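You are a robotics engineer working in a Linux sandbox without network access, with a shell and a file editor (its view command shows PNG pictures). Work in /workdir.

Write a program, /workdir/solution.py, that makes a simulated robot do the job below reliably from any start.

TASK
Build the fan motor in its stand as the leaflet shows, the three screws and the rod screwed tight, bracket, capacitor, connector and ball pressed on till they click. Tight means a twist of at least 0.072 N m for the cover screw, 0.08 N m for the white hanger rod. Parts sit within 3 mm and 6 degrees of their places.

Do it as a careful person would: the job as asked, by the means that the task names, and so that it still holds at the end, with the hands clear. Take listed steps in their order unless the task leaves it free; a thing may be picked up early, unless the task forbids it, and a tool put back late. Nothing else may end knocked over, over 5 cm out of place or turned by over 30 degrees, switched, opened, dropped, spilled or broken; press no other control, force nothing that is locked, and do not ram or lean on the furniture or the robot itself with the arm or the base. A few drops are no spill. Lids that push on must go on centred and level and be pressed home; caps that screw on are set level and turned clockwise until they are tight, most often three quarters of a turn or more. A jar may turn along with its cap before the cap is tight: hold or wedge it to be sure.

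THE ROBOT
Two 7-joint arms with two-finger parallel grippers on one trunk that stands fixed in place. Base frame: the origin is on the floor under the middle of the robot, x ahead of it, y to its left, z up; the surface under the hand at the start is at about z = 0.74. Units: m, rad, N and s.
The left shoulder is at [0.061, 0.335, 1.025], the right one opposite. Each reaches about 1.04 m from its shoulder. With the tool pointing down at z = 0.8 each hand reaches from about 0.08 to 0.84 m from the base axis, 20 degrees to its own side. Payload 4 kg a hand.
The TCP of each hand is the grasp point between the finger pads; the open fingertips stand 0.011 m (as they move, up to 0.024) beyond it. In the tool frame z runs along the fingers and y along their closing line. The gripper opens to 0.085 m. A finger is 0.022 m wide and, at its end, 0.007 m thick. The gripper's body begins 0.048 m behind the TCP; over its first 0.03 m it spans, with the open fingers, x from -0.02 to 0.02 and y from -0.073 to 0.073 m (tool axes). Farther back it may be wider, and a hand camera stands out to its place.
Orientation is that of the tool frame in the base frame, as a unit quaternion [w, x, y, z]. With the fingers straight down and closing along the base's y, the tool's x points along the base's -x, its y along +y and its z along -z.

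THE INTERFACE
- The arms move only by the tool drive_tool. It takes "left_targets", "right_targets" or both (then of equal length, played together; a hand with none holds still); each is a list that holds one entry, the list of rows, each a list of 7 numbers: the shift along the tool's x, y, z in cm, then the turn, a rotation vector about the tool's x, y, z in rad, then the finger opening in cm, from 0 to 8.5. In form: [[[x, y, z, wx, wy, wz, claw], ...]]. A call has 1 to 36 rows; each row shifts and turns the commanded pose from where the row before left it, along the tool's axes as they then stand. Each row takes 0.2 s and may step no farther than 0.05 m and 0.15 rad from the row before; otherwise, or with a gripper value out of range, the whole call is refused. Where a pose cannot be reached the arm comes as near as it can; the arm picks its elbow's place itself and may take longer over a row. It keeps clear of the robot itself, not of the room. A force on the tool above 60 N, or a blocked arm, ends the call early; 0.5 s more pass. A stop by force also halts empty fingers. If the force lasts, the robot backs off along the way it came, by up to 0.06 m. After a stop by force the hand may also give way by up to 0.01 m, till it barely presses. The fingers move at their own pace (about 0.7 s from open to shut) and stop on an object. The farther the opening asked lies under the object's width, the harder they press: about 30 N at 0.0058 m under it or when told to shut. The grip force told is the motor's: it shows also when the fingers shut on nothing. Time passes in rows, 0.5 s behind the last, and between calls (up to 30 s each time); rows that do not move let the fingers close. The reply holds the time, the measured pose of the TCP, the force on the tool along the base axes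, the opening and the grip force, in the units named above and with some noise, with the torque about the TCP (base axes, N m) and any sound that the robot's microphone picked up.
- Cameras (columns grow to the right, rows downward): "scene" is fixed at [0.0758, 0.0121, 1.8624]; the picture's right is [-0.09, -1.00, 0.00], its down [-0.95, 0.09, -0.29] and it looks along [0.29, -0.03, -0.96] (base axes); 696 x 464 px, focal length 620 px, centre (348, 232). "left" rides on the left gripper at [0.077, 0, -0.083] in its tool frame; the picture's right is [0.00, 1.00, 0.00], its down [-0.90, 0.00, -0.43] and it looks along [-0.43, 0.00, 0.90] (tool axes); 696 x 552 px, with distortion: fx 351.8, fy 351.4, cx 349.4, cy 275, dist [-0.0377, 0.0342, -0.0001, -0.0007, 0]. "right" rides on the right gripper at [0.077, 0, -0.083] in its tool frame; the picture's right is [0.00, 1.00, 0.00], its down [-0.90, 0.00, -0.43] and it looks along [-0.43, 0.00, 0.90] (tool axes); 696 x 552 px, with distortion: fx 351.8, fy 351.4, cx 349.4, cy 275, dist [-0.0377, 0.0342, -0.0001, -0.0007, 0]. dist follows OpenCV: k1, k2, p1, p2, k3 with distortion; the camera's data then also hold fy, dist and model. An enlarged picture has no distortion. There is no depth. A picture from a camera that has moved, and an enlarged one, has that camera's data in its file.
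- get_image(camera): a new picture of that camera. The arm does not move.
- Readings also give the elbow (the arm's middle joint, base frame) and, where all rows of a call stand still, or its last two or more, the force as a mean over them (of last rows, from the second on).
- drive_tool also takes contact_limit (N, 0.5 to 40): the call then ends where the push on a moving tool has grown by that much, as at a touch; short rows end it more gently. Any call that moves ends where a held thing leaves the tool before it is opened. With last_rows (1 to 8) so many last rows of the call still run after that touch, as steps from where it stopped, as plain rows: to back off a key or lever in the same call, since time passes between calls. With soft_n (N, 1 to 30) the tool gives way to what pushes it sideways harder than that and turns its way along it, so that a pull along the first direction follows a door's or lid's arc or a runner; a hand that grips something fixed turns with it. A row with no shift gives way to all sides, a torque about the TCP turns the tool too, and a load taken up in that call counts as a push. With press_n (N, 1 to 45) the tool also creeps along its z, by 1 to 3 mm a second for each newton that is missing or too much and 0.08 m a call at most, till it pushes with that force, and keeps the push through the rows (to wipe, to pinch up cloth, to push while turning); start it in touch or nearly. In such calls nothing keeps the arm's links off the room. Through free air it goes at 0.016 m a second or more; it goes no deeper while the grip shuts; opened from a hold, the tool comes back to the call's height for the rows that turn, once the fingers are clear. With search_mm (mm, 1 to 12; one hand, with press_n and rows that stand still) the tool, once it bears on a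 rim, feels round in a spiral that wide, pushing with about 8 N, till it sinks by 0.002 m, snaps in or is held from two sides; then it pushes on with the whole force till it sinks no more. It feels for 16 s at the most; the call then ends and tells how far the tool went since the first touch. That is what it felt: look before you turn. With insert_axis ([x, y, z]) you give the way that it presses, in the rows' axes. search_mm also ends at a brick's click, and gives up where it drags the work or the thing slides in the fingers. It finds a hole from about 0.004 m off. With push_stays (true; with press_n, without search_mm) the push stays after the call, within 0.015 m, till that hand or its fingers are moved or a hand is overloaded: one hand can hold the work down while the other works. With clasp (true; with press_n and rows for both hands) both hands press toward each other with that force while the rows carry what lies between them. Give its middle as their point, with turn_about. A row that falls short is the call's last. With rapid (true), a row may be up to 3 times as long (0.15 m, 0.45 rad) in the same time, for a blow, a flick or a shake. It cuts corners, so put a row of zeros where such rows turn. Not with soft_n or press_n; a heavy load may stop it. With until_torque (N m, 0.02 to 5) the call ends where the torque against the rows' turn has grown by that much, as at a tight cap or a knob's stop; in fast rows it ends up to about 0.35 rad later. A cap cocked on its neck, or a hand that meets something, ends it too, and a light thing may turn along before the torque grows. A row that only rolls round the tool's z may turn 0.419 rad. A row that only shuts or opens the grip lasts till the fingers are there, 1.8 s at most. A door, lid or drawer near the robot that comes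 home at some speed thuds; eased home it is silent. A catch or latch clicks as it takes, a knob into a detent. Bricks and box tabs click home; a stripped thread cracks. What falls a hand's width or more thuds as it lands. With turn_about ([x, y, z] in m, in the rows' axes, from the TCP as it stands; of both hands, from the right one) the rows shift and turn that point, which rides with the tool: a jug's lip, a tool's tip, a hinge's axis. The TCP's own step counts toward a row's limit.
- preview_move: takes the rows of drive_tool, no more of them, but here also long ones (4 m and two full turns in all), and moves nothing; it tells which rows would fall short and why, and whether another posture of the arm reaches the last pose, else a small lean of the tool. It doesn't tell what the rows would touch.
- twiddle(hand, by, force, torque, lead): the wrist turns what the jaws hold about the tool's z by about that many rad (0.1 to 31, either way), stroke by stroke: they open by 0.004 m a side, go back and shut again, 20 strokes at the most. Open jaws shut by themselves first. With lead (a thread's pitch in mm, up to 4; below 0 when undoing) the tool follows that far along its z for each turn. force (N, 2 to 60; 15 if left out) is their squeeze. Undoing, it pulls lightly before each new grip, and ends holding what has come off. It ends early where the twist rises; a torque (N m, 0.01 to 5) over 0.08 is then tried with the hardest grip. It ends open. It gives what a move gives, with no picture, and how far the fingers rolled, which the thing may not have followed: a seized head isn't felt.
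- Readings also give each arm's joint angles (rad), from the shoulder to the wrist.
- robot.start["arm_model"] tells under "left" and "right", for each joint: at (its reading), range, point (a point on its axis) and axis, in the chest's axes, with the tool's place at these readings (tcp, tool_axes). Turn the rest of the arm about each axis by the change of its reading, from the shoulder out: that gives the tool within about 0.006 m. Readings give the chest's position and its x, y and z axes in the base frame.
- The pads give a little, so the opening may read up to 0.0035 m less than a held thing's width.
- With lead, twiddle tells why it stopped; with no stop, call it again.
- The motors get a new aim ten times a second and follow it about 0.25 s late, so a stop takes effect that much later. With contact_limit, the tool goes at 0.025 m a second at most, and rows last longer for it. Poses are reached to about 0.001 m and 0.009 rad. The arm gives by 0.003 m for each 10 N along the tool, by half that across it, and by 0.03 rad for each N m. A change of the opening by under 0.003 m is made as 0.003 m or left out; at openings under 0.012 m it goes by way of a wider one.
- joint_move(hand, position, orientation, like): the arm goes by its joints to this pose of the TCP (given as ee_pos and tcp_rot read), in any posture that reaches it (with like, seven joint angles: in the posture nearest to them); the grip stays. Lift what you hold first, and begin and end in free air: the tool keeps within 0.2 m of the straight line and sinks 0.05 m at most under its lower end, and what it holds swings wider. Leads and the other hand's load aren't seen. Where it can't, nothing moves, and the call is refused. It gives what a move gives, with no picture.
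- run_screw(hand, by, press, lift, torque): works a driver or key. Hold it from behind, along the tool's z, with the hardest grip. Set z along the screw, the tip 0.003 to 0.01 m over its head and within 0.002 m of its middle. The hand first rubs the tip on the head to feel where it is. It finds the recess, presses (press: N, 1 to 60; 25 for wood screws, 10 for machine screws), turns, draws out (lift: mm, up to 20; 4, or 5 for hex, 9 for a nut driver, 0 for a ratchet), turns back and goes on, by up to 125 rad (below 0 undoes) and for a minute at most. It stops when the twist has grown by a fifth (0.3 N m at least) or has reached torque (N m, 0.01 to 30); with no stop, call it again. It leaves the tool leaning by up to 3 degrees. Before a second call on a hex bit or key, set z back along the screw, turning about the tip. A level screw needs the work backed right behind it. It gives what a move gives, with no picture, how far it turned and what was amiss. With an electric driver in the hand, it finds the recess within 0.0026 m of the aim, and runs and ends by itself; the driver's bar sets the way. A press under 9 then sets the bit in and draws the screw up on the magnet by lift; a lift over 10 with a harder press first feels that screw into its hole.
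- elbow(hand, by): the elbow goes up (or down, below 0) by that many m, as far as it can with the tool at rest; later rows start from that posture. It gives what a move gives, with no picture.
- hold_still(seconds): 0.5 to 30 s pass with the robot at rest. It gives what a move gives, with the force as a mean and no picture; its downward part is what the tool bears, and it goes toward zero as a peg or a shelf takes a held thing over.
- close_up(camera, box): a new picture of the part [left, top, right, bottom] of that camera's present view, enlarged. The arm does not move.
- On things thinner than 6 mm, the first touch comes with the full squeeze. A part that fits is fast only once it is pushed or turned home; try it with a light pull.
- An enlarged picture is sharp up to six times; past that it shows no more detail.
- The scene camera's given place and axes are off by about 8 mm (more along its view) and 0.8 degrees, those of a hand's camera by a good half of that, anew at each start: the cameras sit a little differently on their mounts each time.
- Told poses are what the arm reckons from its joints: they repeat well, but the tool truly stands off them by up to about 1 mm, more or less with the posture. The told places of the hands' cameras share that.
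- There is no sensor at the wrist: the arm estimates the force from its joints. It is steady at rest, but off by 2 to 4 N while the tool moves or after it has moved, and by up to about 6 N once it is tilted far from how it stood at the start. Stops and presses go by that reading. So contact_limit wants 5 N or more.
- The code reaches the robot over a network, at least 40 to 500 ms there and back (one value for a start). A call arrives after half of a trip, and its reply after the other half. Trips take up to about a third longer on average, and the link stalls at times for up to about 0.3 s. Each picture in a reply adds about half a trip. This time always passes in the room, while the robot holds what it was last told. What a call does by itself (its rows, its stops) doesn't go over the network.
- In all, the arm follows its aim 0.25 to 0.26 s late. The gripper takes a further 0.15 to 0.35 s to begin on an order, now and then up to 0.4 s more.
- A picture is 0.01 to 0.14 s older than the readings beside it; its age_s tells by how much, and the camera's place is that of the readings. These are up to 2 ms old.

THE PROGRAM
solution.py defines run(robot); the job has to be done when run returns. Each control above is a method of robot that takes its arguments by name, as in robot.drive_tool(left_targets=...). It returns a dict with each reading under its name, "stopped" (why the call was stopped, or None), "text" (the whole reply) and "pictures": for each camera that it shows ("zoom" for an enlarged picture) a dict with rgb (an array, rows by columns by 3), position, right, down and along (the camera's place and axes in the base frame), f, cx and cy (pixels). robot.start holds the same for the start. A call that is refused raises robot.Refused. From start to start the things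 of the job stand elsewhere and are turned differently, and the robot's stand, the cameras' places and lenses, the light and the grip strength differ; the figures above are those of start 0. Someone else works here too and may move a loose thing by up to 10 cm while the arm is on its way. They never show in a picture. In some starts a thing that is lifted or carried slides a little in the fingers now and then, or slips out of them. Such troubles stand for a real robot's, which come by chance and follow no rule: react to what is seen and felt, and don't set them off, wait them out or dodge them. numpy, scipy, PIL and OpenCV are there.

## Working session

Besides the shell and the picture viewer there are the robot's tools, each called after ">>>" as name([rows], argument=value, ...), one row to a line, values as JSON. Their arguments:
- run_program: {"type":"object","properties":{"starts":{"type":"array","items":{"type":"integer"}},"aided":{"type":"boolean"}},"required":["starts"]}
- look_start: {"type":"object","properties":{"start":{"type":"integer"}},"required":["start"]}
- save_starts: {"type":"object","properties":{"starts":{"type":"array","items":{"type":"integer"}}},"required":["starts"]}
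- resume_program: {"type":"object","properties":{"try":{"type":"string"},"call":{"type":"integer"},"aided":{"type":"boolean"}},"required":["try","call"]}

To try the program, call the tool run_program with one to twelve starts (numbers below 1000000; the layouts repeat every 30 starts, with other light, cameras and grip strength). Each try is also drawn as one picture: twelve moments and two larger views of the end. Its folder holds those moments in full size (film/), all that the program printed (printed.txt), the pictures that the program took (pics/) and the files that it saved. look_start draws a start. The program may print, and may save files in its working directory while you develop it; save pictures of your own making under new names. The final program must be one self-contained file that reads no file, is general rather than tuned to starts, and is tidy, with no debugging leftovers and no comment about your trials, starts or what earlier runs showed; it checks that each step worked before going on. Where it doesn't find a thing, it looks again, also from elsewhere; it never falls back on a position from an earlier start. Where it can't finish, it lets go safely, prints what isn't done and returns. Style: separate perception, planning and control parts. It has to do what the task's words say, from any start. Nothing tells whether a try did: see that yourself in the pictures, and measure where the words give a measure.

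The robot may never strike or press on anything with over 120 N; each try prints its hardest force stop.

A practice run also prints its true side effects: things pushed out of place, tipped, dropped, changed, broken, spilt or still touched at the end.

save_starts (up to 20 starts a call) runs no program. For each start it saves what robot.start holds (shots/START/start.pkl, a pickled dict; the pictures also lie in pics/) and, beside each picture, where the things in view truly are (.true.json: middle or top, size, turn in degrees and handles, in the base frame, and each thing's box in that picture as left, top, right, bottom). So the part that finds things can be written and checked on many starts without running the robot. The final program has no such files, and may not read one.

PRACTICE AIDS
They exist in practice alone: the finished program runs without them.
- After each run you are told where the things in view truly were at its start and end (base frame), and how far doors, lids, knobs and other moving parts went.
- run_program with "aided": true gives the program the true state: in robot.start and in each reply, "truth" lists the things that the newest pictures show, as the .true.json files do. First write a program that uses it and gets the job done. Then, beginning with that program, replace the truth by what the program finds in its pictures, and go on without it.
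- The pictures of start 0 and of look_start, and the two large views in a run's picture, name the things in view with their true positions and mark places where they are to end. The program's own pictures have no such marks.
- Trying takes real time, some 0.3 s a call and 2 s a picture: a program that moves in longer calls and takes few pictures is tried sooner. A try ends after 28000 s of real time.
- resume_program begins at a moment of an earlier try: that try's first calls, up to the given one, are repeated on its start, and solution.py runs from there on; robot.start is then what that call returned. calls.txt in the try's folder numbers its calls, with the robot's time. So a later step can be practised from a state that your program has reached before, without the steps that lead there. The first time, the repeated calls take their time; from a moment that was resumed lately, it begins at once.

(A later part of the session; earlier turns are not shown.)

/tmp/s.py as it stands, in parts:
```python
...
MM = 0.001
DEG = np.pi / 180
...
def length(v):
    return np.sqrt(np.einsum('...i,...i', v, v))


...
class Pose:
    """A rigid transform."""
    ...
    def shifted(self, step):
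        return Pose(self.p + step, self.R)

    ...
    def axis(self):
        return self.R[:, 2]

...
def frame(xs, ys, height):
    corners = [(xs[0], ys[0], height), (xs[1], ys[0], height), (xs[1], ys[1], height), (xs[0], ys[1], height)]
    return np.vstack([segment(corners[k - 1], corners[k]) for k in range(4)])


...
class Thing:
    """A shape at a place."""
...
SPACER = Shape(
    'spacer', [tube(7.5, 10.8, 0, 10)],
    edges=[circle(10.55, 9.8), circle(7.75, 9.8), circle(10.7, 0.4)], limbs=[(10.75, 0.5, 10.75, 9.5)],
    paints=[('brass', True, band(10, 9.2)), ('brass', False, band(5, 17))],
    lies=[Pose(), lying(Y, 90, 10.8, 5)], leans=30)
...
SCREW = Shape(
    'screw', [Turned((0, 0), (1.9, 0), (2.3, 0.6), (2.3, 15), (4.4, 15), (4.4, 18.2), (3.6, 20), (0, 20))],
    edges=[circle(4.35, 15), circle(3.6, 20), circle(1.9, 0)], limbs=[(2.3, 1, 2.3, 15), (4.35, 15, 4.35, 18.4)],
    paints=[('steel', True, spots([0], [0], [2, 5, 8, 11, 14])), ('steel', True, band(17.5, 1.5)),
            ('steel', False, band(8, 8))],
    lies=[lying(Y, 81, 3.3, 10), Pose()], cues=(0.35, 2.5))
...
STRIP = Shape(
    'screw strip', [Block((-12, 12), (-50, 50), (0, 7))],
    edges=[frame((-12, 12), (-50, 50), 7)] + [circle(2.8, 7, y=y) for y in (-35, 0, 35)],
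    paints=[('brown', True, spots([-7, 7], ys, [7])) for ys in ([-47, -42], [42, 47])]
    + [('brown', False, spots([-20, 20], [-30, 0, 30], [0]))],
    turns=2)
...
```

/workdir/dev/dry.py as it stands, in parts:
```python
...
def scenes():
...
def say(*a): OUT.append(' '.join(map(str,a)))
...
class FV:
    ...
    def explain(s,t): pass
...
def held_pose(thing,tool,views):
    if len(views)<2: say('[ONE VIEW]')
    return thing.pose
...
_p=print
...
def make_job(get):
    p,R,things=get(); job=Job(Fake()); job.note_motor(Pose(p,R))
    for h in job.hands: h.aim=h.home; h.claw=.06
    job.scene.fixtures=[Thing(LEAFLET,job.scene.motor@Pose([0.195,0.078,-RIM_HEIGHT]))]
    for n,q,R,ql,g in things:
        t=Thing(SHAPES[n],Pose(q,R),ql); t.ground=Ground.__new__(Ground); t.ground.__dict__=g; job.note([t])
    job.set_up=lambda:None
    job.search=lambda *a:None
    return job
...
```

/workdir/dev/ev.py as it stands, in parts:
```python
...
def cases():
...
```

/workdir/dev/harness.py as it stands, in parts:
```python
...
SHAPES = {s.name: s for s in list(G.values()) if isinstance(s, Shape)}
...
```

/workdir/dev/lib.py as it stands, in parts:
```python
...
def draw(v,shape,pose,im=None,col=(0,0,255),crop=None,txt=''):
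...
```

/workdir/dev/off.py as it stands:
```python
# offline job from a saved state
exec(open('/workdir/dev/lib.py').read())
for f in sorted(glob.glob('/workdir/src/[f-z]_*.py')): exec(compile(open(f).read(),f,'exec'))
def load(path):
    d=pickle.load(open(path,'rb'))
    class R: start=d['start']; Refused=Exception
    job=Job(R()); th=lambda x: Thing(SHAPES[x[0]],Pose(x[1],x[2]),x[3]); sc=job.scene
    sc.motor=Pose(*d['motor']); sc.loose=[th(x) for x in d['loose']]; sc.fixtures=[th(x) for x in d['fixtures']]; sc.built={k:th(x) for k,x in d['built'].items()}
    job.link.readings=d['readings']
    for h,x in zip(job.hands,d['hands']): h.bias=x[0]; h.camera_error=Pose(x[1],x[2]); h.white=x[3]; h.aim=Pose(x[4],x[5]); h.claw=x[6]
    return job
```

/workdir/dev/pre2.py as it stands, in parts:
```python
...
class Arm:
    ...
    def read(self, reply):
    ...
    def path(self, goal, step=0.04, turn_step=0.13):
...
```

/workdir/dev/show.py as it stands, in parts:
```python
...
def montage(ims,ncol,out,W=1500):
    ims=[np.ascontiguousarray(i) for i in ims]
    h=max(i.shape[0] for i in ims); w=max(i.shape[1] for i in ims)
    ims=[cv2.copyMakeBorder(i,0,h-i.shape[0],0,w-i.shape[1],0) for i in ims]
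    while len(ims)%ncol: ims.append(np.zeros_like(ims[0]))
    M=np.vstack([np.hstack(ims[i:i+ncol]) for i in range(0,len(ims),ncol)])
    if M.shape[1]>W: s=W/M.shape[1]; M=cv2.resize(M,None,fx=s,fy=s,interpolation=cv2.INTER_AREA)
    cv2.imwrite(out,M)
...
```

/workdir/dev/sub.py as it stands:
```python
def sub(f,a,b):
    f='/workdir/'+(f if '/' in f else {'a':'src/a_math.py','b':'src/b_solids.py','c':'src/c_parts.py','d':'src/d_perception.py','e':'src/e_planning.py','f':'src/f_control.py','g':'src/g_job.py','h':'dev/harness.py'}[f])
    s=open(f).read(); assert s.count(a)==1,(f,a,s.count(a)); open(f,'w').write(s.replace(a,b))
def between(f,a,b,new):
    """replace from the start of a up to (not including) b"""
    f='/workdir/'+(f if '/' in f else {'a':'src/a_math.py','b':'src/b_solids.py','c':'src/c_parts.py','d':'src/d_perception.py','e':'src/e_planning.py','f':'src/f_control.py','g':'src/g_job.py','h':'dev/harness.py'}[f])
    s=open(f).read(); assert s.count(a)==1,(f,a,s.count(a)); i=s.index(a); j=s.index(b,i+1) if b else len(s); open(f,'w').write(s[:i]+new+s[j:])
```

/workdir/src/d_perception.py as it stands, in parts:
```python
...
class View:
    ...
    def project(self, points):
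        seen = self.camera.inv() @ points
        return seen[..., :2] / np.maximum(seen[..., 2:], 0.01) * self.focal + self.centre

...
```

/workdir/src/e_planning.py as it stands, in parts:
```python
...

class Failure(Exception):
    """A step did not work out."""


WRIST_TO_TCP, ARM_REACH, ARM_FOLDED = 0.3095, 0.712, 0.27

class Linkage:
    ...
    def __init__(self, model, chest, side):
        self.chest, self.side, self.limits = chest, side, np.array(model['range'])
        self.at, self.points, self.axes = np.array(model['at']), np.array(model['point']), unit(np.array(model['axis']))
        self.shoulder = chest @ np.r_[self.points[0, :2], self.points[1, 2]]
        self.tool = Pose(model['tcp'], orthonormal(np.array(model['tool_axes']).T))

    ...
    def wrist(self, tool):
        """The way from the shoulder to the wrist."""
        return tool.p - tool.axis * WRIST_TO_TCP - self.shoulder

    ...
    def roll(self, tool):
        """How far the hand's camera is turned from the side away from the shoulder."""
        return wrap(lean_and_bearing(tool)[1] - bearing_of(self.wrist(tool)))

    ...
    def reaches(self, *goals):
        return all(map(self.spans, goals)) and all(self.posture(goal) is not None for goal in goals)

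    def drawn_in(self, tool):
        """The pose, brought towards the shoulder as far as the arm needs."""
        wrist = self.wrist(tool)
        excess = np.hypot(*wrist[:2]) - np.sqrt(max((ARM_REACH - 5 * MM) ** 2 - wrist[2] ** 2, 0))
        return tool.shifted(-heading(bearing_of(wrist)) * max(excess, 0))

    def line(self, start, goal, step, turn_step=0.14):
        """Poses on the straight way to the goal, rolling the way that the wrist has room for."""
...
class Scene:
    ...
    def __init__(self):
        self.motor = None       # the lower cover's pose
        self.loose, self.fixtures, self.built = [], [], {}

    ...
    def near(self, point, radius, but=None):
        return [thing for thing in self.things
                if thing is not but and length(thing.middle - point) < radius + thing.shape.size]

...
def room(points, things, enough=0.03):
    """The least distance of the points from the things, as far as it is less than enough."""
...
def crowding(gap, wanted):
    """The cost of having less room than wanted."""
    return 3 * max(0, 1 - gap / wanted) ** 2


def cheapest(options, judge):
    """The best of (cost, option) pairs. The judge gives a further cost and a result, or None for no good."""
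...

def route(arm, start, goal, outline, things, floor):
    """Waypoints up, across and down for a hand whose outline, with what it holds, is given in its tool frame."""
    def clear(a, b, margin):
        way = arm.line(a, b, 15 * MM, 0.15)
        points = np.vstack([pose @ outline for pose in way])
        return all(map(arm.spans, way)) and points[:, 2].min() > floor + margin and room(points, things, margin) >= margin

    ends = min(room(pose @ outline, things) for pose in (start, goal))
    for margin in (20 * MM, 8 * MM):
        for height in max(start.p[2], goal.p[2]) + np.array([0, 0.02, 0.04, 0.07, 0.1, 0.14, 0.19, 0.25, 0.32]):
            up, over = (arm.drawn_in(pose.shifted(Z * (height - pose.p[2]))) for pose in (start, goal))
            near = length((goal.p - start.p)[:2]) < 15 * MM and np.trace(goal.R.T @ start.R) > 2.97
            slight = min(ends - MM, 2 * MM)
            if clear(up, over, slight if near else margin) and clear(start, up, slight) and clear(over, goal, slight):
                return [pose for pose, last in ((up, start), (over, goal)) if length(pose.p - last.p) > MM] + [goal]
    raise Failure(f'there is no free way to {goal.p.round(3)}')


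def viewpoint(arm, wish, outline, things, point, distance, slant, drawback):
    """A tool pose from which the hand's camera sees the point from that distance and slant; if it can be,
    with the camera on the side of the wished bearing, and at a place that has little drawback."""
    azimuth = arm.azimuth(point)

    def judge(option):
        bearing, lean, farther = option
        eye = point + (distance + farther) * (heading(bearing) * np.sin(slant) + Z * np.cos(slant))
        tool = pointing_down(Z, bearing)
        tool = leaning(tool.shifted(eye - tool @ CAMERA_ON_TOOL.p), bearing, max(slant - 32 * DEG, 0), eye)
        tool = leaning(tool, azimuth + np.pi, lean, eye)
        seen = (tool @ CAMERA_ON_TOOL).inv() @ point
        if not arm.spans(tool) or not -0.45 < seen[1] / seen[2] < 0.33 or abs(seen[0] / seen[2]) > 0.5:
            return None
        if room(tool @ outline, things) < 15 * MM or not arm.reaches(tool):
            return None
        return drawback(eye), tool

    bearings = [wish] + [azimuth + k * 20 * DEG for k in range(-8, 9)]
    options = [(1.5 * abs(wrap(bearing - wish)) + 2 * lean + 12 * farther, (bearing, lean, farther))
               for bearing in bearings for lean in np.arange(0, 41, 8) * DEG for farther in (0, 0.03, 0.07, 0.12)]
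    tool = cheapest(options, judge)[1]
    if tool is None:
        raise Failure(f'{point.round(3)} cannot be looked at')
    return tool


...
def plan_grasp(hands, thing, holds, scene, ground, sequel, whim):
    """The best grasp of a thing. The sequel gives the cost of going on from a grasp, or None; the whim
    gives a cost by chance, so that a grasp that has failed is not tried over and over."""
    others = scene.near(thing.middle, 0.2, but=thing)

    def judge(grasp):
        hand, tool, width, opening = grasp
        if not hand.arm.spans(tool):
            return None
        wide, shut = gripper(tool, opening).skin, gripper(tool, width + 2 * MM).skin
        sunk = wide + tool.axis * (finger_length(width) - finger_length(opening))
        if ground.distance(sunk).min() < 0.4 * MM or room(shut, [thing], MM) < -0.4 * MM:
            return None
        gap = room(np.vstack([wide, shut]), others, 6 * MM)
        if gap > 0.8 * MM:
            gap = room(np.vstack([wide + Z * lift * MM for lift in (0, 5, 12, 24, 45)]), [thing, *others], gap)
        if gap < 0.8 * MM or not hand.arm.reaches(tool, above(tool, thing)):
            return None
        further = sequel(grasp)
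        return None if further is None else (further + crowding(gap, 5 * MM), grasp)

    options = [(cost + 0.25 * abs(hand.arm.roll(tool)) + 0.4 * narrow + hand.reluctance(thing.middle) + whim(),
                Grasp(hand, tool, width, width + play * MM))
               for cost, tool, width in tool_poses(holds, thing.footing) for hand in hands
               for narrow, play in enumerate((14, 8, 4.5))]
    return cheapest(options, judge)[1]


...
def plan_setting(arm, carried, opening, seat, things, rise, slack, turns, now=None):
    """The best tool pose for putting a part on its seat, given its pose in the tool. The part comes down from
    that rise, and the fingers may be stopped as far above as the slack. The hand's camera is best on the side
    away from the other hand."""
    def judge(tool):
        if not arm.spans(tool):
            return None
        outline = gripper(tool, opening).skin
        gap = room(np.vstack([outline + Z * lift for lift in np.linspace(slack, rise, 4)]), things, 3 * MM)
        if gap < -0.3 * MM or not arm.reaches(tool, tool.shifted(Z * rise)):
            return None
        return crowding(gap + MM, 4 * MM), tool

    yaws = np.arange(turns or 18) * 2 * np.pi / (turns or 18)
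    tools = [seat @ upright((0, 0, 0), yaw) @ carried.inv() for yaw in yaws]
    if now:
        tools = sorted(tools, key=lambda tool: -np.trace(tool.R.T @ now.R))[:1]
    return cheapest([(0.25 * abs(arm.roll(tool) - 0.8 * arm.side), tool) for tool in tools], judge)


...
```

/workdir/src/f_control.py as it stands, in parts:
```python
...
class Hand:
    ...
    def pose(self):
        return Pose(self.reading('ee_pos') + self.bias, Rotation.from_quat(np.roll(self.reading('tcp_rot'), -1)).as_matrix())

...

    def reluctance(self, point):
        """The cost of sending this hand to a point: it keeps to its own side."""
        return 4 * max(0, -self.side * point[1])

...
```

```bash
cd /workdir && cat > /tmp/ed4.py <<'EOF'
import sys; sys.path.insert(0,'dev')
from sub import *
sub('e','''    return cheapest([(0.25 * abs(arm.roll(tool) - 0.8 * arm.side), tool) for tool in tools], judge)''','''    return cheapest([(0.25 * abs(arm.roll(tool)) + 0.4 * (1 - arm.side * tool.R[1, 0]), tool) for tool in tools], judge)''')
sub('e','''    others = scene.near(thing.middle, 0.2, but=thing)
''','''    others = scene.near(thing.middle, 0.2, but=thing)
    hands = [hand for hand in hands if hand.oversees(thing.middle)]
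''')
sub('f','''    def reluctance(self''','''    def oversees(self, point):
        return self.side * point[1] > 0 or length((point - self.arm.shoulder)[:2]) < 0.68

    def reluctance(self''')
EOF
python3 /tmp/ed4.py; cat > /tmp/t.py <<'EOF'
__name__='x'
exec(open('/workdir/dev/dry.py').read())
C=dict(cases())
ims=[]
for name,get in scenes():
    if name in('021_start10','021_start17','029_start17','029_start1','020_start2','025_start2'):
        job=make_job(get); V,motor,T=C[name]()
        for t in job.scene.things:
            if t.shape in(SCREW,STRIP) and 'start2' not in name or t.shape is SPACER and 'start2' in name:
                o=min(T,key=lambda o:length(np.array(o['centre'])-t.middle))
                _p(name,t.shape.name,((t.middle-motor.p)*1e3).round(1),'q %.2f tilt %.0f'%(t.quality,t.pose.tilt/DEG),'truth',o['name'],((t.middle-o['centre'])*1e3).round(1),o['tilt'])
                if t.shape in (STRIP,SPACER):
                    v=min(V,key=lambda v:np.abs((v.project(t.middle)-v.size/2)/v.size).max()); v.explain([]); im=None
                    for s in job.scene.near(t.middle,.03): im=draw(v,s.shape,s.pose,im)
                    ims.append(draw(v,t.shape,t.pose,im,crop=1.5 if t.shape is STRIP else 3,txt=name))
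montage(ims,3,'/tmp/m.png')
EOF
python3 /tmp/t.py
```

```text
020_start2 spacer [-168.1  365.8  -21.6] q 0.58 tilt 97 truth brass spacer [2.7 1.8 9.4] 33
021_start10 screw [-130.6 -155.1  -23. ] q 0.87 tilt 0 truth cover screw [-0.8 -0.1  0. ] 0
021_start10 screw [-129.1 -284.7  -29.7] q 0.56 tilt 81 truth cover screw [ 0.7  0.3 -0.7] 81
021_start10 screw [-144.9 -124.6  -37.7] q 0.45 tilt 81 truth cover screw [-3.1  0.4 -8.7] 81
021_start10 screw strip [-130.1 -190.3  -29.5] q 0.57 tilt 0 truth cover screw [ -0.3 -35.3  -6.5] 0
021_start17 screw [-149.8 -257.6  -29.7] q 0.76 tilt 81 truth cover screw [-1.   0.4 -0.7] 81
021_start17 screw [ -93.1 -136.4  -29.7] q 0.72 tilt 81 truth cover screw [ 0.7 -0.4  0.3] 81
021_start17 screw [-134.2 -122.2  -37.7] q 0.69 tilt 81 truth cover screw [-1.4  0.8 -7.7] 77
021_start17 screw strip [-130.3 -190.1  -29.5] q 0.61 tilt 0 truth cover screw [-36.5 -54.1   0.5] 81
025_start2 spacer [-164.2  355.9  -24.5] q 0.53 tilt 63 truth brass spacer [ 6.1 -8.9  6.7] 33
029_start1 screw [-122.9 -388.2  -29.7] q 0.77 tilt 81 truth cover screw [-1.4  1.1  0.4] 81
029_start1 screw [-108.5 -327.5  -29.7] q 0.70 tilt 81 truth cover screw [1.  0.8 0.4] 81
029_start1 screw [-142.5 -127.6  -37.7] q 0.51 tilt 81 truth cover screw [-5.   1.6 -6.6] 81
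029_start1 screw strip [-130.5 -189.8  -29.5] q 0.58 tilt 0 truth cover screw [  7.  -60.5   1.6] 81
029_start17 screw [-149.5 -257.8  -29.7] q 0.76 tilt 81 truth cover screw [ 0.1 -0.2 -0.3] 81
029_start17 screw [ -94.4 -135.8  -29.7] q 0.74 tilt 81 truth cover screw [ 0.2 -0.2  0.7] 81
029_start17 screw [-136.1 -122.3  -37.7] q 0.71 tilt 81 truth cover screw [-2.5  0.4 -7.3] 77
029_start17 screw strip [-130.7 -189.2  -29.5] q 0.53 tilt 0 truth cover screw [-36.2 -53.5   0.9] 81
```

View /tmp/m.png

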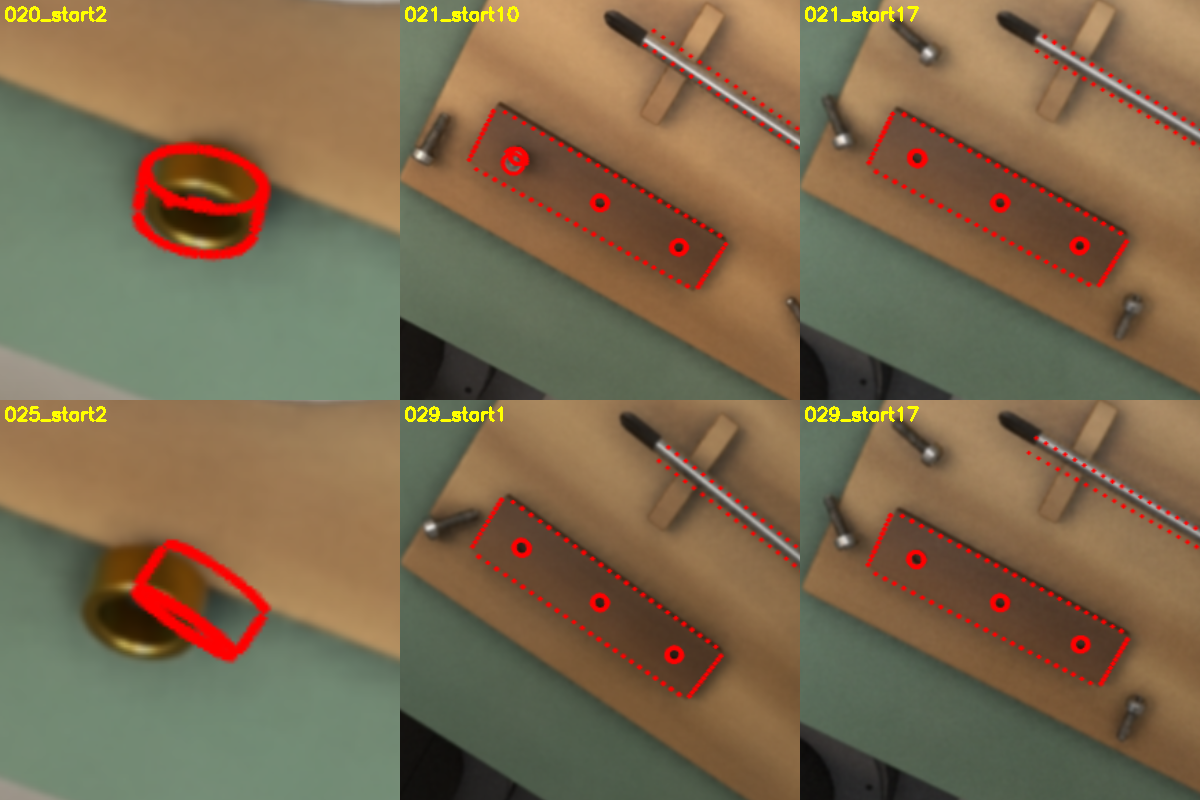

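```bash
cd /workdir && python3 - <<'EOF'
import sys; sys.path.insert(0,'dev')
from sub import *
sub('dev/dry.py',"        t=Thing(SHAPES[n],Pose(q,R),ql);","        if n=='screw' and q[2]<p[2]-.035 and abs(q[1]-p[1]+.125)<.02: q=q+[.002,0,.008]\n        t=Thing(SHAPES[n],Pose(q,R),ql);")
sub('dev/dry.py',"say('[ONE VIEW]')","say('[ONE VIEW %s %s]'%(thing.shape.name,(tool.p*1e3).round()))")
EOF
(timeout 560 python3 dev/dry.py 0 2 > /tmp/d0.txt 2>&1 &  timeout 560 python3 dev/dry.py 1 2 > /tmp/d1.txt 2>&1; wait); cat /tmp/d0.txt /tmp/d1.txt | sed 's/screw:pass r l0 o14;/P/g; s/[a-z]*:work . l10 o14;//g' | cut -c1-700
```

```text
020_start1 19s rows 5792 P P screw:shift l l0 o14; screw:shift l l0 o14; screw:pass l l0 o14; capacitor:right r l35 o14;   bell:work r l20 o14; 
020_start2 19s rows 6029 spacer:shift l l5 o14; spacer:right l l55 o14; P P screw:shift r l0 o14; P capacitor:right r l35 o8;   
021_start10 16s rows 5364 P screw:pass r l0 o8;   
021_start17 16s rows 5461 P P P  bracket:work r l10 o8;  [beyond right [618. 130. 898.]] [beyond right [618.  76. 897.]]  [beyond right [ 614.  106. 1000.]] bell:work r l20 o14; ball:work r l20 o14;
021_start22 11s rows 5649 P P screw:shift r l0 o14; P bracket:work r l0 o8; capacitor:shift r l0 o14; capacitor:right r l45 o14;
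021_start6 10s rows 5441  P P bracket:work r l0 o8; capacitor:shift r l0 o14; capacitor:right r l35 o14;
021_start8 12s rows 5130   bearing:work l l30 o14; screw:pass l l0 o14; screw:pass l l0 o14; screw:pass l l0 o14; screw:pass l l0 o14;  connector:work r l30 o8; [ONE VIEW connector [418.  46. 884.]]
026_start0 9s rows 5166 P screw:shift r l10 o14; P
029_start1 17s rows 5612 P P screw:pass l l0 o14; screw:pass l l0 o14;  bell:work r l20 o14; 
029_start11 8s rows 5078  screw:pass r l0 o8; P
029_start4 15s rows 5420   screw:shift l l0 o14; screw:shift l l0 o14; screw:pass l l0 o14;  capacitor:shift r l0 o14; capacitor:right r l35 o14;
bearing hidden 0.00/0.09 angle 94/92 | rotor ring hidden 0.17/0.17 angle 91/91 | stator hidden 0.06/0.06 angle 90/90 | spacer hidden 0.09/0.17 angle 95/94 | upper cover hidden 0.10/0.14 angle 74/66 | screw hidden 0.00/0.36 angle 93/91 | collar hidden 0.00/0.17 angle 95/93 | bracket hidden 0.25/0.25 angle 92/92 | capacitor hidden 0.00/0.20 angle 95/94 | connector hidden 0.08/0.44 angle 94/62 | rod hidden 0.11/0.44 angle 88/63 | bell hidden 0.07/0.10 angle 86/72 | ball hidden 0.07/0.20 angle 94/42 | 020_start11 10s rows 5078  P P bracket:work r l0 o8;
020_start24 20s rows 5655  P capacitor:shift r l0 o14; capacitor:right r l35 o8;   bell:work r l20 o14; 
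021_start14 11s rows 5790 P screw:shift r l0 o14; P screw:shift r l0 o14; P bracket:work r l0 o8; capacitor:right r l35 o5; connector:work r l20 o14;
021_start19 18s rows 5764 stator:work l l30 o14;  P screw:shift r l0 o14; P P bracket:work r l0 o8; capacitor:right r l35 o14;    
021_start3 8s rows 4996 P
021_start7 11s rows 5611  P P capacitor:right l l45 o14; capacitor:right l l45 o14;
025_start2 21s rows 6091 stator:work l l30 o14; [ONE VIEW stator [560. 100. 878.]] spacer:shift l l5 o14; spacer:right l l55 o14; P P screw:shift r l0 o14; P capacitor:shift r l0 o14; capacitor:right r l35 o14;   
026_start6 9s rows 5463  P P capacitor:shift r l0 o14; capacitor:right r l35 o14;
029_start10 17s rows 5543 P screw:pass r l0 o5; capacitor:right r l35 o14; capacitor:work r l30 o14;   
029_start17 9s rows 4444 P P P   capacitor:shift r l0 o14;  [beyond right [618. 129. 898.]] [beyond right [619.  76. 897.]] !! connector: there is no free way to [0.59 0.06 0.95] !! connector: there is no free way to [0.59 0.06 0.95] FAILED giving up at the connector
029_start5 8s rows 5080 screw:shift r l10 o14; P
bearing hidden 0.00/0.09 angle 94/92 | rotor ring hidden 0.11/0.17 angle 101/91 | stator hidden 0.06/0.31 angle 90/62 | spacer hidden 0.10/0.21 angle 94/93 | upper cover hidden 0.10/0.14 angle 74/67 | screw hidden 0.09/0.35 angle 93/92 | collar hidden 0.00/0.21 angle 95/93 | bracket hidden 0.25/0.25 angle 92/92 | capacitor hidden 0.10/0.20 angle 95/94 | connector hidden 0.07/0.11 angle 94/93 | rod hidden 0.11/0.44 angle 88/63 | bell hidden 0.06/0.10 angle 86/72 | ball hidden 0.03/0.20 angle 95/42 | 
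```

```bash
cd /workdir && cat > /tmp/ed5.py <<'EOF'
import sys; sys.path.insert(0,'dev')
from sub import *
between('e','def route(','def viewpoint','''def route(arm, start, goal, outline, things, floor):
    """Waypoints up, across and down for a hand whose outline, with what it holds, is given in its tool frame."""
    def clear(a, b, margin):
        way = arm.line(a, b, 15 * MM, 0.15)
        points = np.vstack([pose @ outline for pose in way])
        return ((a is start or all(map(arm.spans, way)))
                and points[:, 2].min() > floor + margin and room(points, things, margin) >= margin)

    ends = min(min(room(pose @ outline, things), (pose @ outline)[:, 2].min() - floor) for pose in (start, goal))
    slight = min(ends - MM, 2 * MM)
    near = length((goal.p - start.p)[:2]) < 15 * MM and np.trace(goal.R.T @ start.R) > 2.97
    for margin in (20 * MM, 8 * MM):
        for height in max(start.p[2], goal.p[2]) + np.array([0, 0.02, 0.04, 0.07, 0.1, 0.14, 0.19, 0.25, 0.32]):
            up, over = (arm.drawn_in(pose.shifted(Z * (height - pose.p[2]))) for pose in (start, goal))
            if clear(up, over, slight if near else margin) and clear(start, up, slight) and clear(over, goal, slight):
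                return [pose for pose, last in ((up, start), (over, goal)) if length(pose.p - last.p) > MM] + [goal]
    raise Failure(f'there is no free way to {goal.p.round(3)}')


''')
sub('e','''        if gap < -0.3 * MM or not arm.reaches(tool, tool.shifted(Z * rise)):
            return None
        return crowding(gap + MM, 4 * MM), tool
''','''        highest = tool.shifted(Z * max(rise, 0.045))
        if gap < -0.3 * MM or not arm.reaches(tool, highest):
            return None
        return crowding(gap + MM, 4 * MM) + 0.5 * crowding(ARM_REACH - length(arm.wrist(highest)), 0.03), tool
''')
sub('dev/dry.py',"SIDE=[]\n","SIDE=[]\nclass Failure(Exception):\n    def __init__(s,m): LASTF[:]=[m]; super().__init__(m)\nLASTF=[]\n")
sub('dev/dry.py',"say('[ONE VIEW %s %s]'%(thing.shape.name,(tool.p*1e3).round()))","say('[ONE VIEW %s %s %s %s]'%(thing.shape.name,(tool.p*1e3).round(),tool.axis.round(1),LASTF))")
EOF
python3 /tmp/ed5.py; (timeout 560 python3 dev/dry.py 0 2 > /tmp/d0.txt 2>&1 &  timeout 560 python3 dev/dry.py 1 2 > /tmp/d1.txt 2>&1; wait); cat /tmp/d0.txt /tmp/d1.txt | sed 's/screw:pass r l0 o14;/P/g; s/[a-z]*:work . l10 o14;//g' | cut -c1-700 | grep -v hidden
```

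```text
020_start1 23s rows 5786 P P screw:shift l l0 o14; screw:shift l l0 o14; screw:pass l l0 o14; capacitor:right r l35 o14; capacitor:work r l20 o14;   bell:work r l20 o14; ball:work r l20 o14;
020_start2 32s rows 6199 spacer:shift l l5 o14; spacer:right l l55 o14; P P screw:shift r l0 o14; P capacitor:right r l35 o8;    
021_start10 23s rows 5447 P screw:pass r l0 o8;    
021_start17 19s rows 5405 P P P  bracket:work r l10 o8; capacitor:work r l20 o14;  rod:work r l20 o14; bell:work r l20 o14; ball:work r l20 o14;
021_start22 14s rows 5649 P P screw:shift r l0 o14; P bracket:work r l0 o8; capacitor:shift r l0 o14; capacitor:right r l45 o14;
021_start6 9s rows 5441  P P bracket:work r l0 o8; capacitor:shift r l0 o14; capacitor:right r l35 o14;
021_start8 11s rows 5130   bearing:work l l30 o14; screw:pass l l0 o14; screw:pass l l0 o14; screw:pass l l0 o14; screw:pass l l0 o14;  connector:work r l30 o8; [ONE VIEW connector [418.  46. 884.] [-0.  -0.5 -0.9] ['there is no free way to [0.35 0.23 1.02]']]
026_start0 9s rows 5166 P screw:shift r l10 o14; P
029_start1 21s rows 5602 P P screw:pass l l0 o14; screw:pass l l0 o14;   bell:work r l20 o14; ball:work r l20 o14;
029_start11 11s rows 5078  screw:pass r l0 o8; P
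029_start4 15s rows 5420   screw:shift l l0 o14; screw:shift l l0 o14; screw:pass l l0 o14;  capacitor:shift r l0 o14; capacitor:right r l35 o14;
020_start24 26s rows 5648  P capacitor:shift r l0 o14; capacitor:right r l35 o8; capacitor:work r l20 o14;   bell:work r l20 o14; ball:work r l20 o14;
021_start14 11s rows 5790 P screw:shift r l0 o14; P screw:shift r l0 o14; P bracket:work r l0 o8; capacitor:right r l35 o5; connector:work r l20 o14;
021_start19 26s rows 5851 stator:work l l30 o14;  P screw:shift r l0 o14; P P bracket:work l l0 o8; bracket:work l l0 o8; capacitor:right r l35 o14;     
021_start3 10s rows 4996 P
021_start7 17s rows 5620  P P capacitor:right l l45 o14; capacitor:right l l45 o14; 
025_start2 32s rows 6188 stator:work l l30 o14; [ONE VIEW stator [560. 100. 878.] [ 0.4  0.3 -0.9] ['there is no free way to [ 0.54 -0.04  0.96]']] spacer:shift l l5 o14; spacer:right l l55 o14; P P screw:shift r l0 o14; P capacitor:shift r l0 o14; capacitor:right r l35 o14;    
026_start6 9s rows 5463  P P capacitor:shift r l0 o14; capacitor:right r l35 o14;
029_start10 24s rows 5623 P screw:pass r l0 o5; capacitor:right r l35 o14; capacitor:work r l30 o14;   
029_start17 19s rows 5608 P P P   capacitor:shift r l0 o14; capacitor:work r l20 o14;  rod:work r l20 o14; bell:work r l20 o14; ball:work r l20 o14;
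029_start5 8s rows 5080 screw:shift r l10 o14; P
```

>>> run_program(starts=[0,2,17,7], aided=true)

```text
start 0: the program ran to its end; ended at 2214 s after 940 calls; force stops 0; side effects: none; picture: runs/030_start0/film.png
truly, at the start (base frame, m): ball bearing middle [0.338, 0.163, 0.753], turned -90.0 degrees; rotor ring middle [0.403, 0.383, 0.755], turned -90.0 degrees; wound stator middle [0.634, 0.405, 0.792], turned 64.0 degrees; brass spacer middle [0.338, 0.298, 0.753], turned -90.0 degrees; ball bearing middle [0.338, 0.233, 0.753], turned -90.0 degrees; upper motor cover middle [0.517, 0.218, 0.766], turned -90.0 degrees; black collar middle [0.339, -0.338, 0.757], turned 119.0 degrees; white bell cover middle [0.563, -0.178, 0.783], turned -90.0 degrees; cover screw middle [0.401, -0.124, 0.752], turned 44.0 degrees; cover screw middle [0.338, -0.183, 0.758], turned -90.0 degrees; cover screw middle [0.324, -0.245, 0.752], turned 39.0 degrees; clip bracket middle [0.463, -0.168, 0.755], turned -90.0 degrees; black box capacitor middle [0.463, -0.248, 0.761], turned -90.0 degrees; blue connector middle [0.514, -0.264, 0.757], turned -25.0 degrees; white hanger rod middle [0.578, -0.283, 0.807], turned -90.0 degrees; black hanger ball middle [0.596, -0.419, 0.759], turned -119.0 degrees
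truly, at the end (base frame, m): ball bearing middle [0.469, 0.007, 0.763], turned -6.0 degrees; rotor ring middle [0.468, 0.006, 0.781], turned -30.0 degrees; wound stator middle [0.469, 0.007, 0.812], turned 104.0 degrees; brass spacer middle [0.469, 0.007, 0.798], turned -30.0 degrees; ball bearing middle [0.468, 0.007, 0.808], turned -29.0 degrees; upper motor cover middle [0.478, 0.007, 0.799], turned -90.0 degrees; white bell cover middle [0.469, 0.007, 0.859], turned -149.0 degrees; cover screw middle [0.429, 0.074, 0.786], turned 106.0 degrees; cover screw middle [0.546, 0.007, 0.786], turned -16.0 degrees; clip bracket middle [0.469, 0.007, 0.839], turned -90.0 degrees; black box capacitor middle [0.469, 0.033, 0.848], turned 90.0 degrees; blue connector middle [0.469, -0.019, 0.844], turned 90.0 degrees; white hanger rod middle [0.469, 0.007, 0.905], turned -148.0 degrees; black hanger ball middle [0.469, 0.007, 0.958], turned -159.0 degrees; yellow screwdriver middle [0.396, -0.252, 0.768], turned 90.0 degrees; motor parts board middle [0.463, 0.298, 0.75], turned -90.0 degrees
upper cover: the upper cover has moved
upper cover: the upper cover was not where it had been seen

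start 2: the program ran to its end; ended at 2061 s after 925 calls; force stops 0; side effects: pressed on wallx- with the arm or base; picture: runs/030_start2/film.png
truly, at the start (base frame, m): ball bearing middle [0.438, 0.263, 0.753], turned -90.0 degrees; rotor ring middle [0.503, 0.483, 0.755], turned -90.0 degrees; wound stator middle [0.733, 0.475, 0.796], turned 114.0 degrees; brass spacer middle [0.397, 0.471, 0.75], turned -136.0 degrees; ball bearing middle [0.438, 0.333, 0.753], turned -90.0 degrees; upper motor cover middle [0.617, 0.318, 0.766], turned -90.0 degrees; black collar middle [0.413, -0.073, 0.757], turned 139.0 degrees; white bell cover middle [0.663, -0.078, 0.783], turned -90.0 degrees; cover screw middle [0.551, -0.142, 0.752], turned 83.0 degrees; cover screw middle [0.422, -0.226, 0.752], turned -91.0 degrees; cover screw middle [0.443, -0.199, 0.752], turned -3.0 degrees; clip bracket middle [0.563, -0.068, 0.755], turned -90.0 degrees; black box capacitor middle [0.443, -0.252, 0.756], turned 84.0 degrees; blue connector middle [0.567, -0.3, 0.757], turned -88.0 degrees; white hanger rod middle [0.678, -0.183, 0.807], turned -90.0 degrees; black hanger ball middle [0.639, -0.287, 0.759], turned 11.0 degrees
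truly, at the end (base frame, m): ball bearing middle [0.569, 0.107, 0.763], turned 7.0 degrees; rotor ring middle [0.568, 0.107, 0.781], turned -69.0 degrees; wound stator middle [0.569, 0.107, 0.812], turned 165.0 degrees; brass spacer middle [0.569, 0.107, 0.798], turned -53.0 degrees; ball bearing middle [0.569, 0.107, 0.808], turned -29.0 degrees; upper motor cover middle [0.578, 0.107, 0.799], turned -90.0 degrees; black collar middle [0.569, 0.107, 0.823], turned 121.0 degrees; white bell cover middle [0.664, -0.078, 0.783], turned -90.0 degrees; cover screw middle [0.53, 0.04, 0.786], turned 87.0 degrees; clip bracket middle [0.569, 0.107, 0.839], turned -89.0 degrees; black box capacitor middle [0.444, -0.252, 0.756], turned 80.0 degrees; white hanger rod middle [0.679, -0.183, 0.807], turned -90.0 degrees; motor parts board middle [0.563, 0.398, 0.75], turned -90.0 degrees; yellow screwdriver middle [0.496, -0.153, 0.768], turned 90.0 degrees
lower bearing: the left hand was stopped: stopped in row 5 (left hand): the held thing left the tool; the commanded pose is now the measured one
spacer: the left hand was stopped: stopped in row 5 (left hand): the held thing left the tool; the commanded pose is now the measured one
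screw 1: the right hand was stopped: stopped in row 4 (right hand): the held thing left the tool; the commanded pose is now the measured one
screw 2: the right hand was stopped: stopped in row 4 (right hand): the held thing left the tool; the commanded pose is now the measured one
screw 2: the right hand was stopped: stopped in row 5 (right hand): the held thing left the tool; the commanded pose is now the measured one
capacitor: the right hand was stopped: stopped in row 10 (right hand): the arm was blocked (upper arm on something outside); the commanded pose is now the measured one
capacitor: the right hand was stopped: stopped in row 10 (right hand): the arm was blocked (upper arm on something outside); the commanded pose is now the measured one
capacitor: the right hand was stopped: stopped in row 10 (right hand): the arm was blocked (upper arm on something outside); the commanded pose is now the measured one
capacitor: the right hand was stopped: stopped in row 10 (right hand): the arm was blocked (upper arm on something outside); the commanded pose is now the measured one
capacitor: the right hand was stopped: stopped in row 10 (right hand): the arm was blocked (upper arm on something outside); the commanded pose is now the measured one
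capacitor: the right hand was stopped: stopped in row 10 (right hand): the arm was blocked (upper arm on something outside); the commanded pose is now the measured one
capacitor: the right hand was stopped: stopped in row 10 (right hand): the arm was blocked (upper arm on something outside); the commanded pose is now the measured one
capacitor: the right hand was stopped: stopped in row 10 (right hand): the arm was blocked (upper arm on something outside); the commanded pose is now the measured one
capacitor: the right hand was stopped: stopped in row 10 (right hand): the arm was blocked (upper arm on something outside); the commanded pose is now the measured one
capacitor: the right hand was stopped: stopped in row 10 (right hand): the arm was blocked (upper arm on something outside); the commanded pose is now the measured one
giving up at the capacitor; not done: capacitor, connector, rod, bell, ball

start 17: the program ran to its end; ended at 1269 s after 555 calls; force stops 0; side effects: none; picture: runs/030_start17/film.png
truly, at the start (base frame, m): ball bearing middle [0.488, 0.263, 0.753], turned -90.0 degrees; rotor ring middle [0.553, 0.483, 0.755], turned -90.0 degrees; wound stator middle [0.703, 0.483, 0.802], turned -90.0 degrees; brass spacer middle [0.686, 0.582, 0.745], turned 133.0 degrees; ball bearing middle [0.488, 0.333, 0.753], turned -90.0 degrees; upper motor cover middle [0.667, 0.318, 0.766], turned -90.0 degrees; black collar middle [0.486, -0.23, 0.757], turned -147.0 degrees; white bell cover middle [0.713, -0.078, 0.783], turned -90.0 degrees; cover screw middle [0.469, -0.151, 0.752], turned -169.0 degrees; cover screw middle [0.524, -0.029, 0.751], turned 79.0 degrees; cover screw middle [0.485, -0.016, 0.751], turned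 48.0 degrees; clip bracket middle [0.613, -0.068, 0.755], turned -90.0 degrees; black box capacitor middle [0.613, -0.148, 0.761], turned -90.0 degrees; blue connector middle [0.739, -0.297, 0.757], turned -7.0 degrees; white hanger rod middle [0.728, -0.183, 0.807], turned -90.0 degrees; black hanger ball middle [0.7, -0.238, 0.759], turned 103.0 degrees
truly, at the end (base frame, m): ball bearing middle [0.619, 0.107, 0.763], turned -32.0 degrees; rotor ring middle [0.619, 0.107, 0.781], turned -68.0 degrees; wound stator middle [0.619, 0.106, 0.812], turned -49.0 degrees; brass spacer middle [0.619, 0.106, 0.798], turned 92.0 degrees; ball bearing middle [0.619, 0.107, 0.808], turned -29.0 degrees; upper motor cover middle [0.628, 0.106, 0.799], turned -90.0 degrees; black collar middle [0.487, -0.232, 0.757], turned -146.0 degrees; white bell cover middle [0.713, -0.079, 0.783], turned -90.0 degrees; cover screw middle [0.58, 0.174, 0.786], turned 132.0 degrees; cover screw middle [0.696, 0.106, 0.786], turned 32.0 degrees; cover screw middle [0.477, -0.007, 0.743], turned 71.0 degrees; clip bracket middle [0.613, -0.069, 0.755], turned -90.0 degrees; black box capacitor middle [0.613, -0.149, 0.761], turned -90.0 degrees; blue connector middle [0.74, -0.298, 0.757], turned -7.0 degrees; white hanger rod middle [0.729, -0.184, 0.807], turned -90.0 degrees; black hanger ball middle [0.701, -0.239, 0.759], turned 103.0 degrees
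screw 3: the fingers missed the screw
screw 3: there is no room for the fingers at the screw
screw 3: there is no room for the fingers at the screw
screw 3: there is no room for the fingers at the screw
screw 3: there is no room for the fingers at the screw
screw 3: there is no room for the fingers at the screw
screw 3: there is no room for the fingers at the screw
screw 3: there is no room for the fingers at the screw
screw 3: there is no room for the fingers at the screw
screw 3: there is no room for the fingers at the screw
giving up at the screw 3; not done: screw 3, collar, bracket, capacitor, connector, rod, bell, ball

start 7: the program ran to its end; ended at 1741 s after 911 calls; force stops 0; side effects: none; picture: runs/030_start7/film.png
truly, at the start (base frame, m): ball bearing middle [0.338, 0.313, 0.753], turned -90.0 degrees; rotor ring middle [0.403, 0.533, 0.755], turned -90.0 degrees; wound stator middle [0.637, 0.552, 0.796], turned 162.0 degrees; brass spacer middle [0.338, 0.448, 0.753], turned -90.0 degrees; ball bearing middle [0.296, 0.532, 0.751], turned 124.0 degrees; upper motor cover middle [0.517, 0.368, 0.766], turned -90.0 degrees; black collar middle [0.345, -0.166, 0.757], turned -69.0 degrees; white bell cover middle [0.563, -0.028, 0.783], turned -90.0 degrees; cover screw middle [0.338, 0.002, 0.758], turned -90.0 degrees; cover screw middle [0.475, -0.094, 0.752], turned -177.0 degrees; clip bracket middle [0.463, -0.018, 0.755], turned -90.0 degrees; black box capacitor middle [0.349, -0.224, 0.756], turned -6.0 degrees; blue connector middle [0.532, -0.256, 0.757], turned 29.0 degrees; white hanger rod middle [0.578, -0.133, 0.807], turned -90.0 degrees; black hanger ball middle [0.474, -0.258, 0.759], turned -93.0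 degrees; lower motor cover middle [0.477, 0.157, 0.766], turned -90.0 degrees
truly, at the end (base frame, m): ball bearing middle [0.468, 0.156, 0.763], turned -27.0 degrees; rotor ring middle [0.469, 0.156, 0.781], turned -90.0 degrees; wound stator middle [0.468, 0.156, 0.812], turned -150.0 degrees; brass spacer middle [0.468, 0.156, 0.798], turned -67.0 degrees; upper motor cover middle [0.477, 0.157, 0.799], turned -90.0 degrees; white bell cover middle [0.563, -0.028, 0.783], turned -90.0 degrees; cover screw middle [0.547, 0.156, 0.786], turned 77.0 degrees; cover screw middle [0.43, 0.224, 0.786], turned 133.0 degrees; clip bracket middle [0.468, 0.156, 0.839], turned -89.0 degrees; black box capacitor middle [0.357, -0.237, 0.761], turned 153.0 degrees; blue connector middle [0.532, -0.256, 0.757], turned 29.0 degrees; white hanger rod middle [0.578, -0.133, 0.807], turned -90.0 degrees; black hanger ball middle [0.475, -0.258, 0.759], turned -93.0 degrees; motor parts board middle [0.463, 0.448, 0.75], turned -90.0 degrees; lower motor cover middle [0.478, 0.156, 0.766], turned -90.0 degrees; yellow screwdriver middle [0.396, -0.103, 0.768], turned 90.0 degrees
stator: the fingers met something at the stator
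screw 3: the right hand was stopped: stopped in row 11 (right hand): the arm was blocked (upper arm on something outside); the commanded pose is now the measured one
screw 3: the right hand was stopped: stopped in row 13 (right hand): the arm was blocked (upper arm on something outside); the commanded pose is now the measured one
screw 3: the right hand was stopped: stopped in row 12 (right hand): the arm was blocked (upper arm on something outside); the commanded pose is now the measured one
screw 3: the right hand was stopped: stopped in row 12 (right hand): the arm was blocked (upper arm on something outside); the commanded pose is now the measured one
capacitor: the left hand cannot reach [ 0.3 -0.2  0.8]
capacitor: the left hand cannot reach [ 0.3 -0.2  0.8]
capacitor: the left hand cannot reach [ 0.3 -0.3  0.8]
capacitor: the left hand cannot reach [ 0.3 -0.3  0.8]
capacitor: the left hand cannot reach [ 0.3 -0.3  0.8]
capacitor: the left hand cannot reach [ 0.3 -0.3  0.8]
capacitor: the left hand cannot reach [ 0.3 -0.3  0.8]
capacitor: the left hand cannot reach [ 0.3 -0.3  0.8]
capacitor: the left hand cannot reach [ 0.3 -0.3  0.8]
capacitor: the left hand cannot reach [ 0.3 -0.3  0.8]
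giving up at the capacitor; not done: capacitor, connector, rod, bell, ball
```

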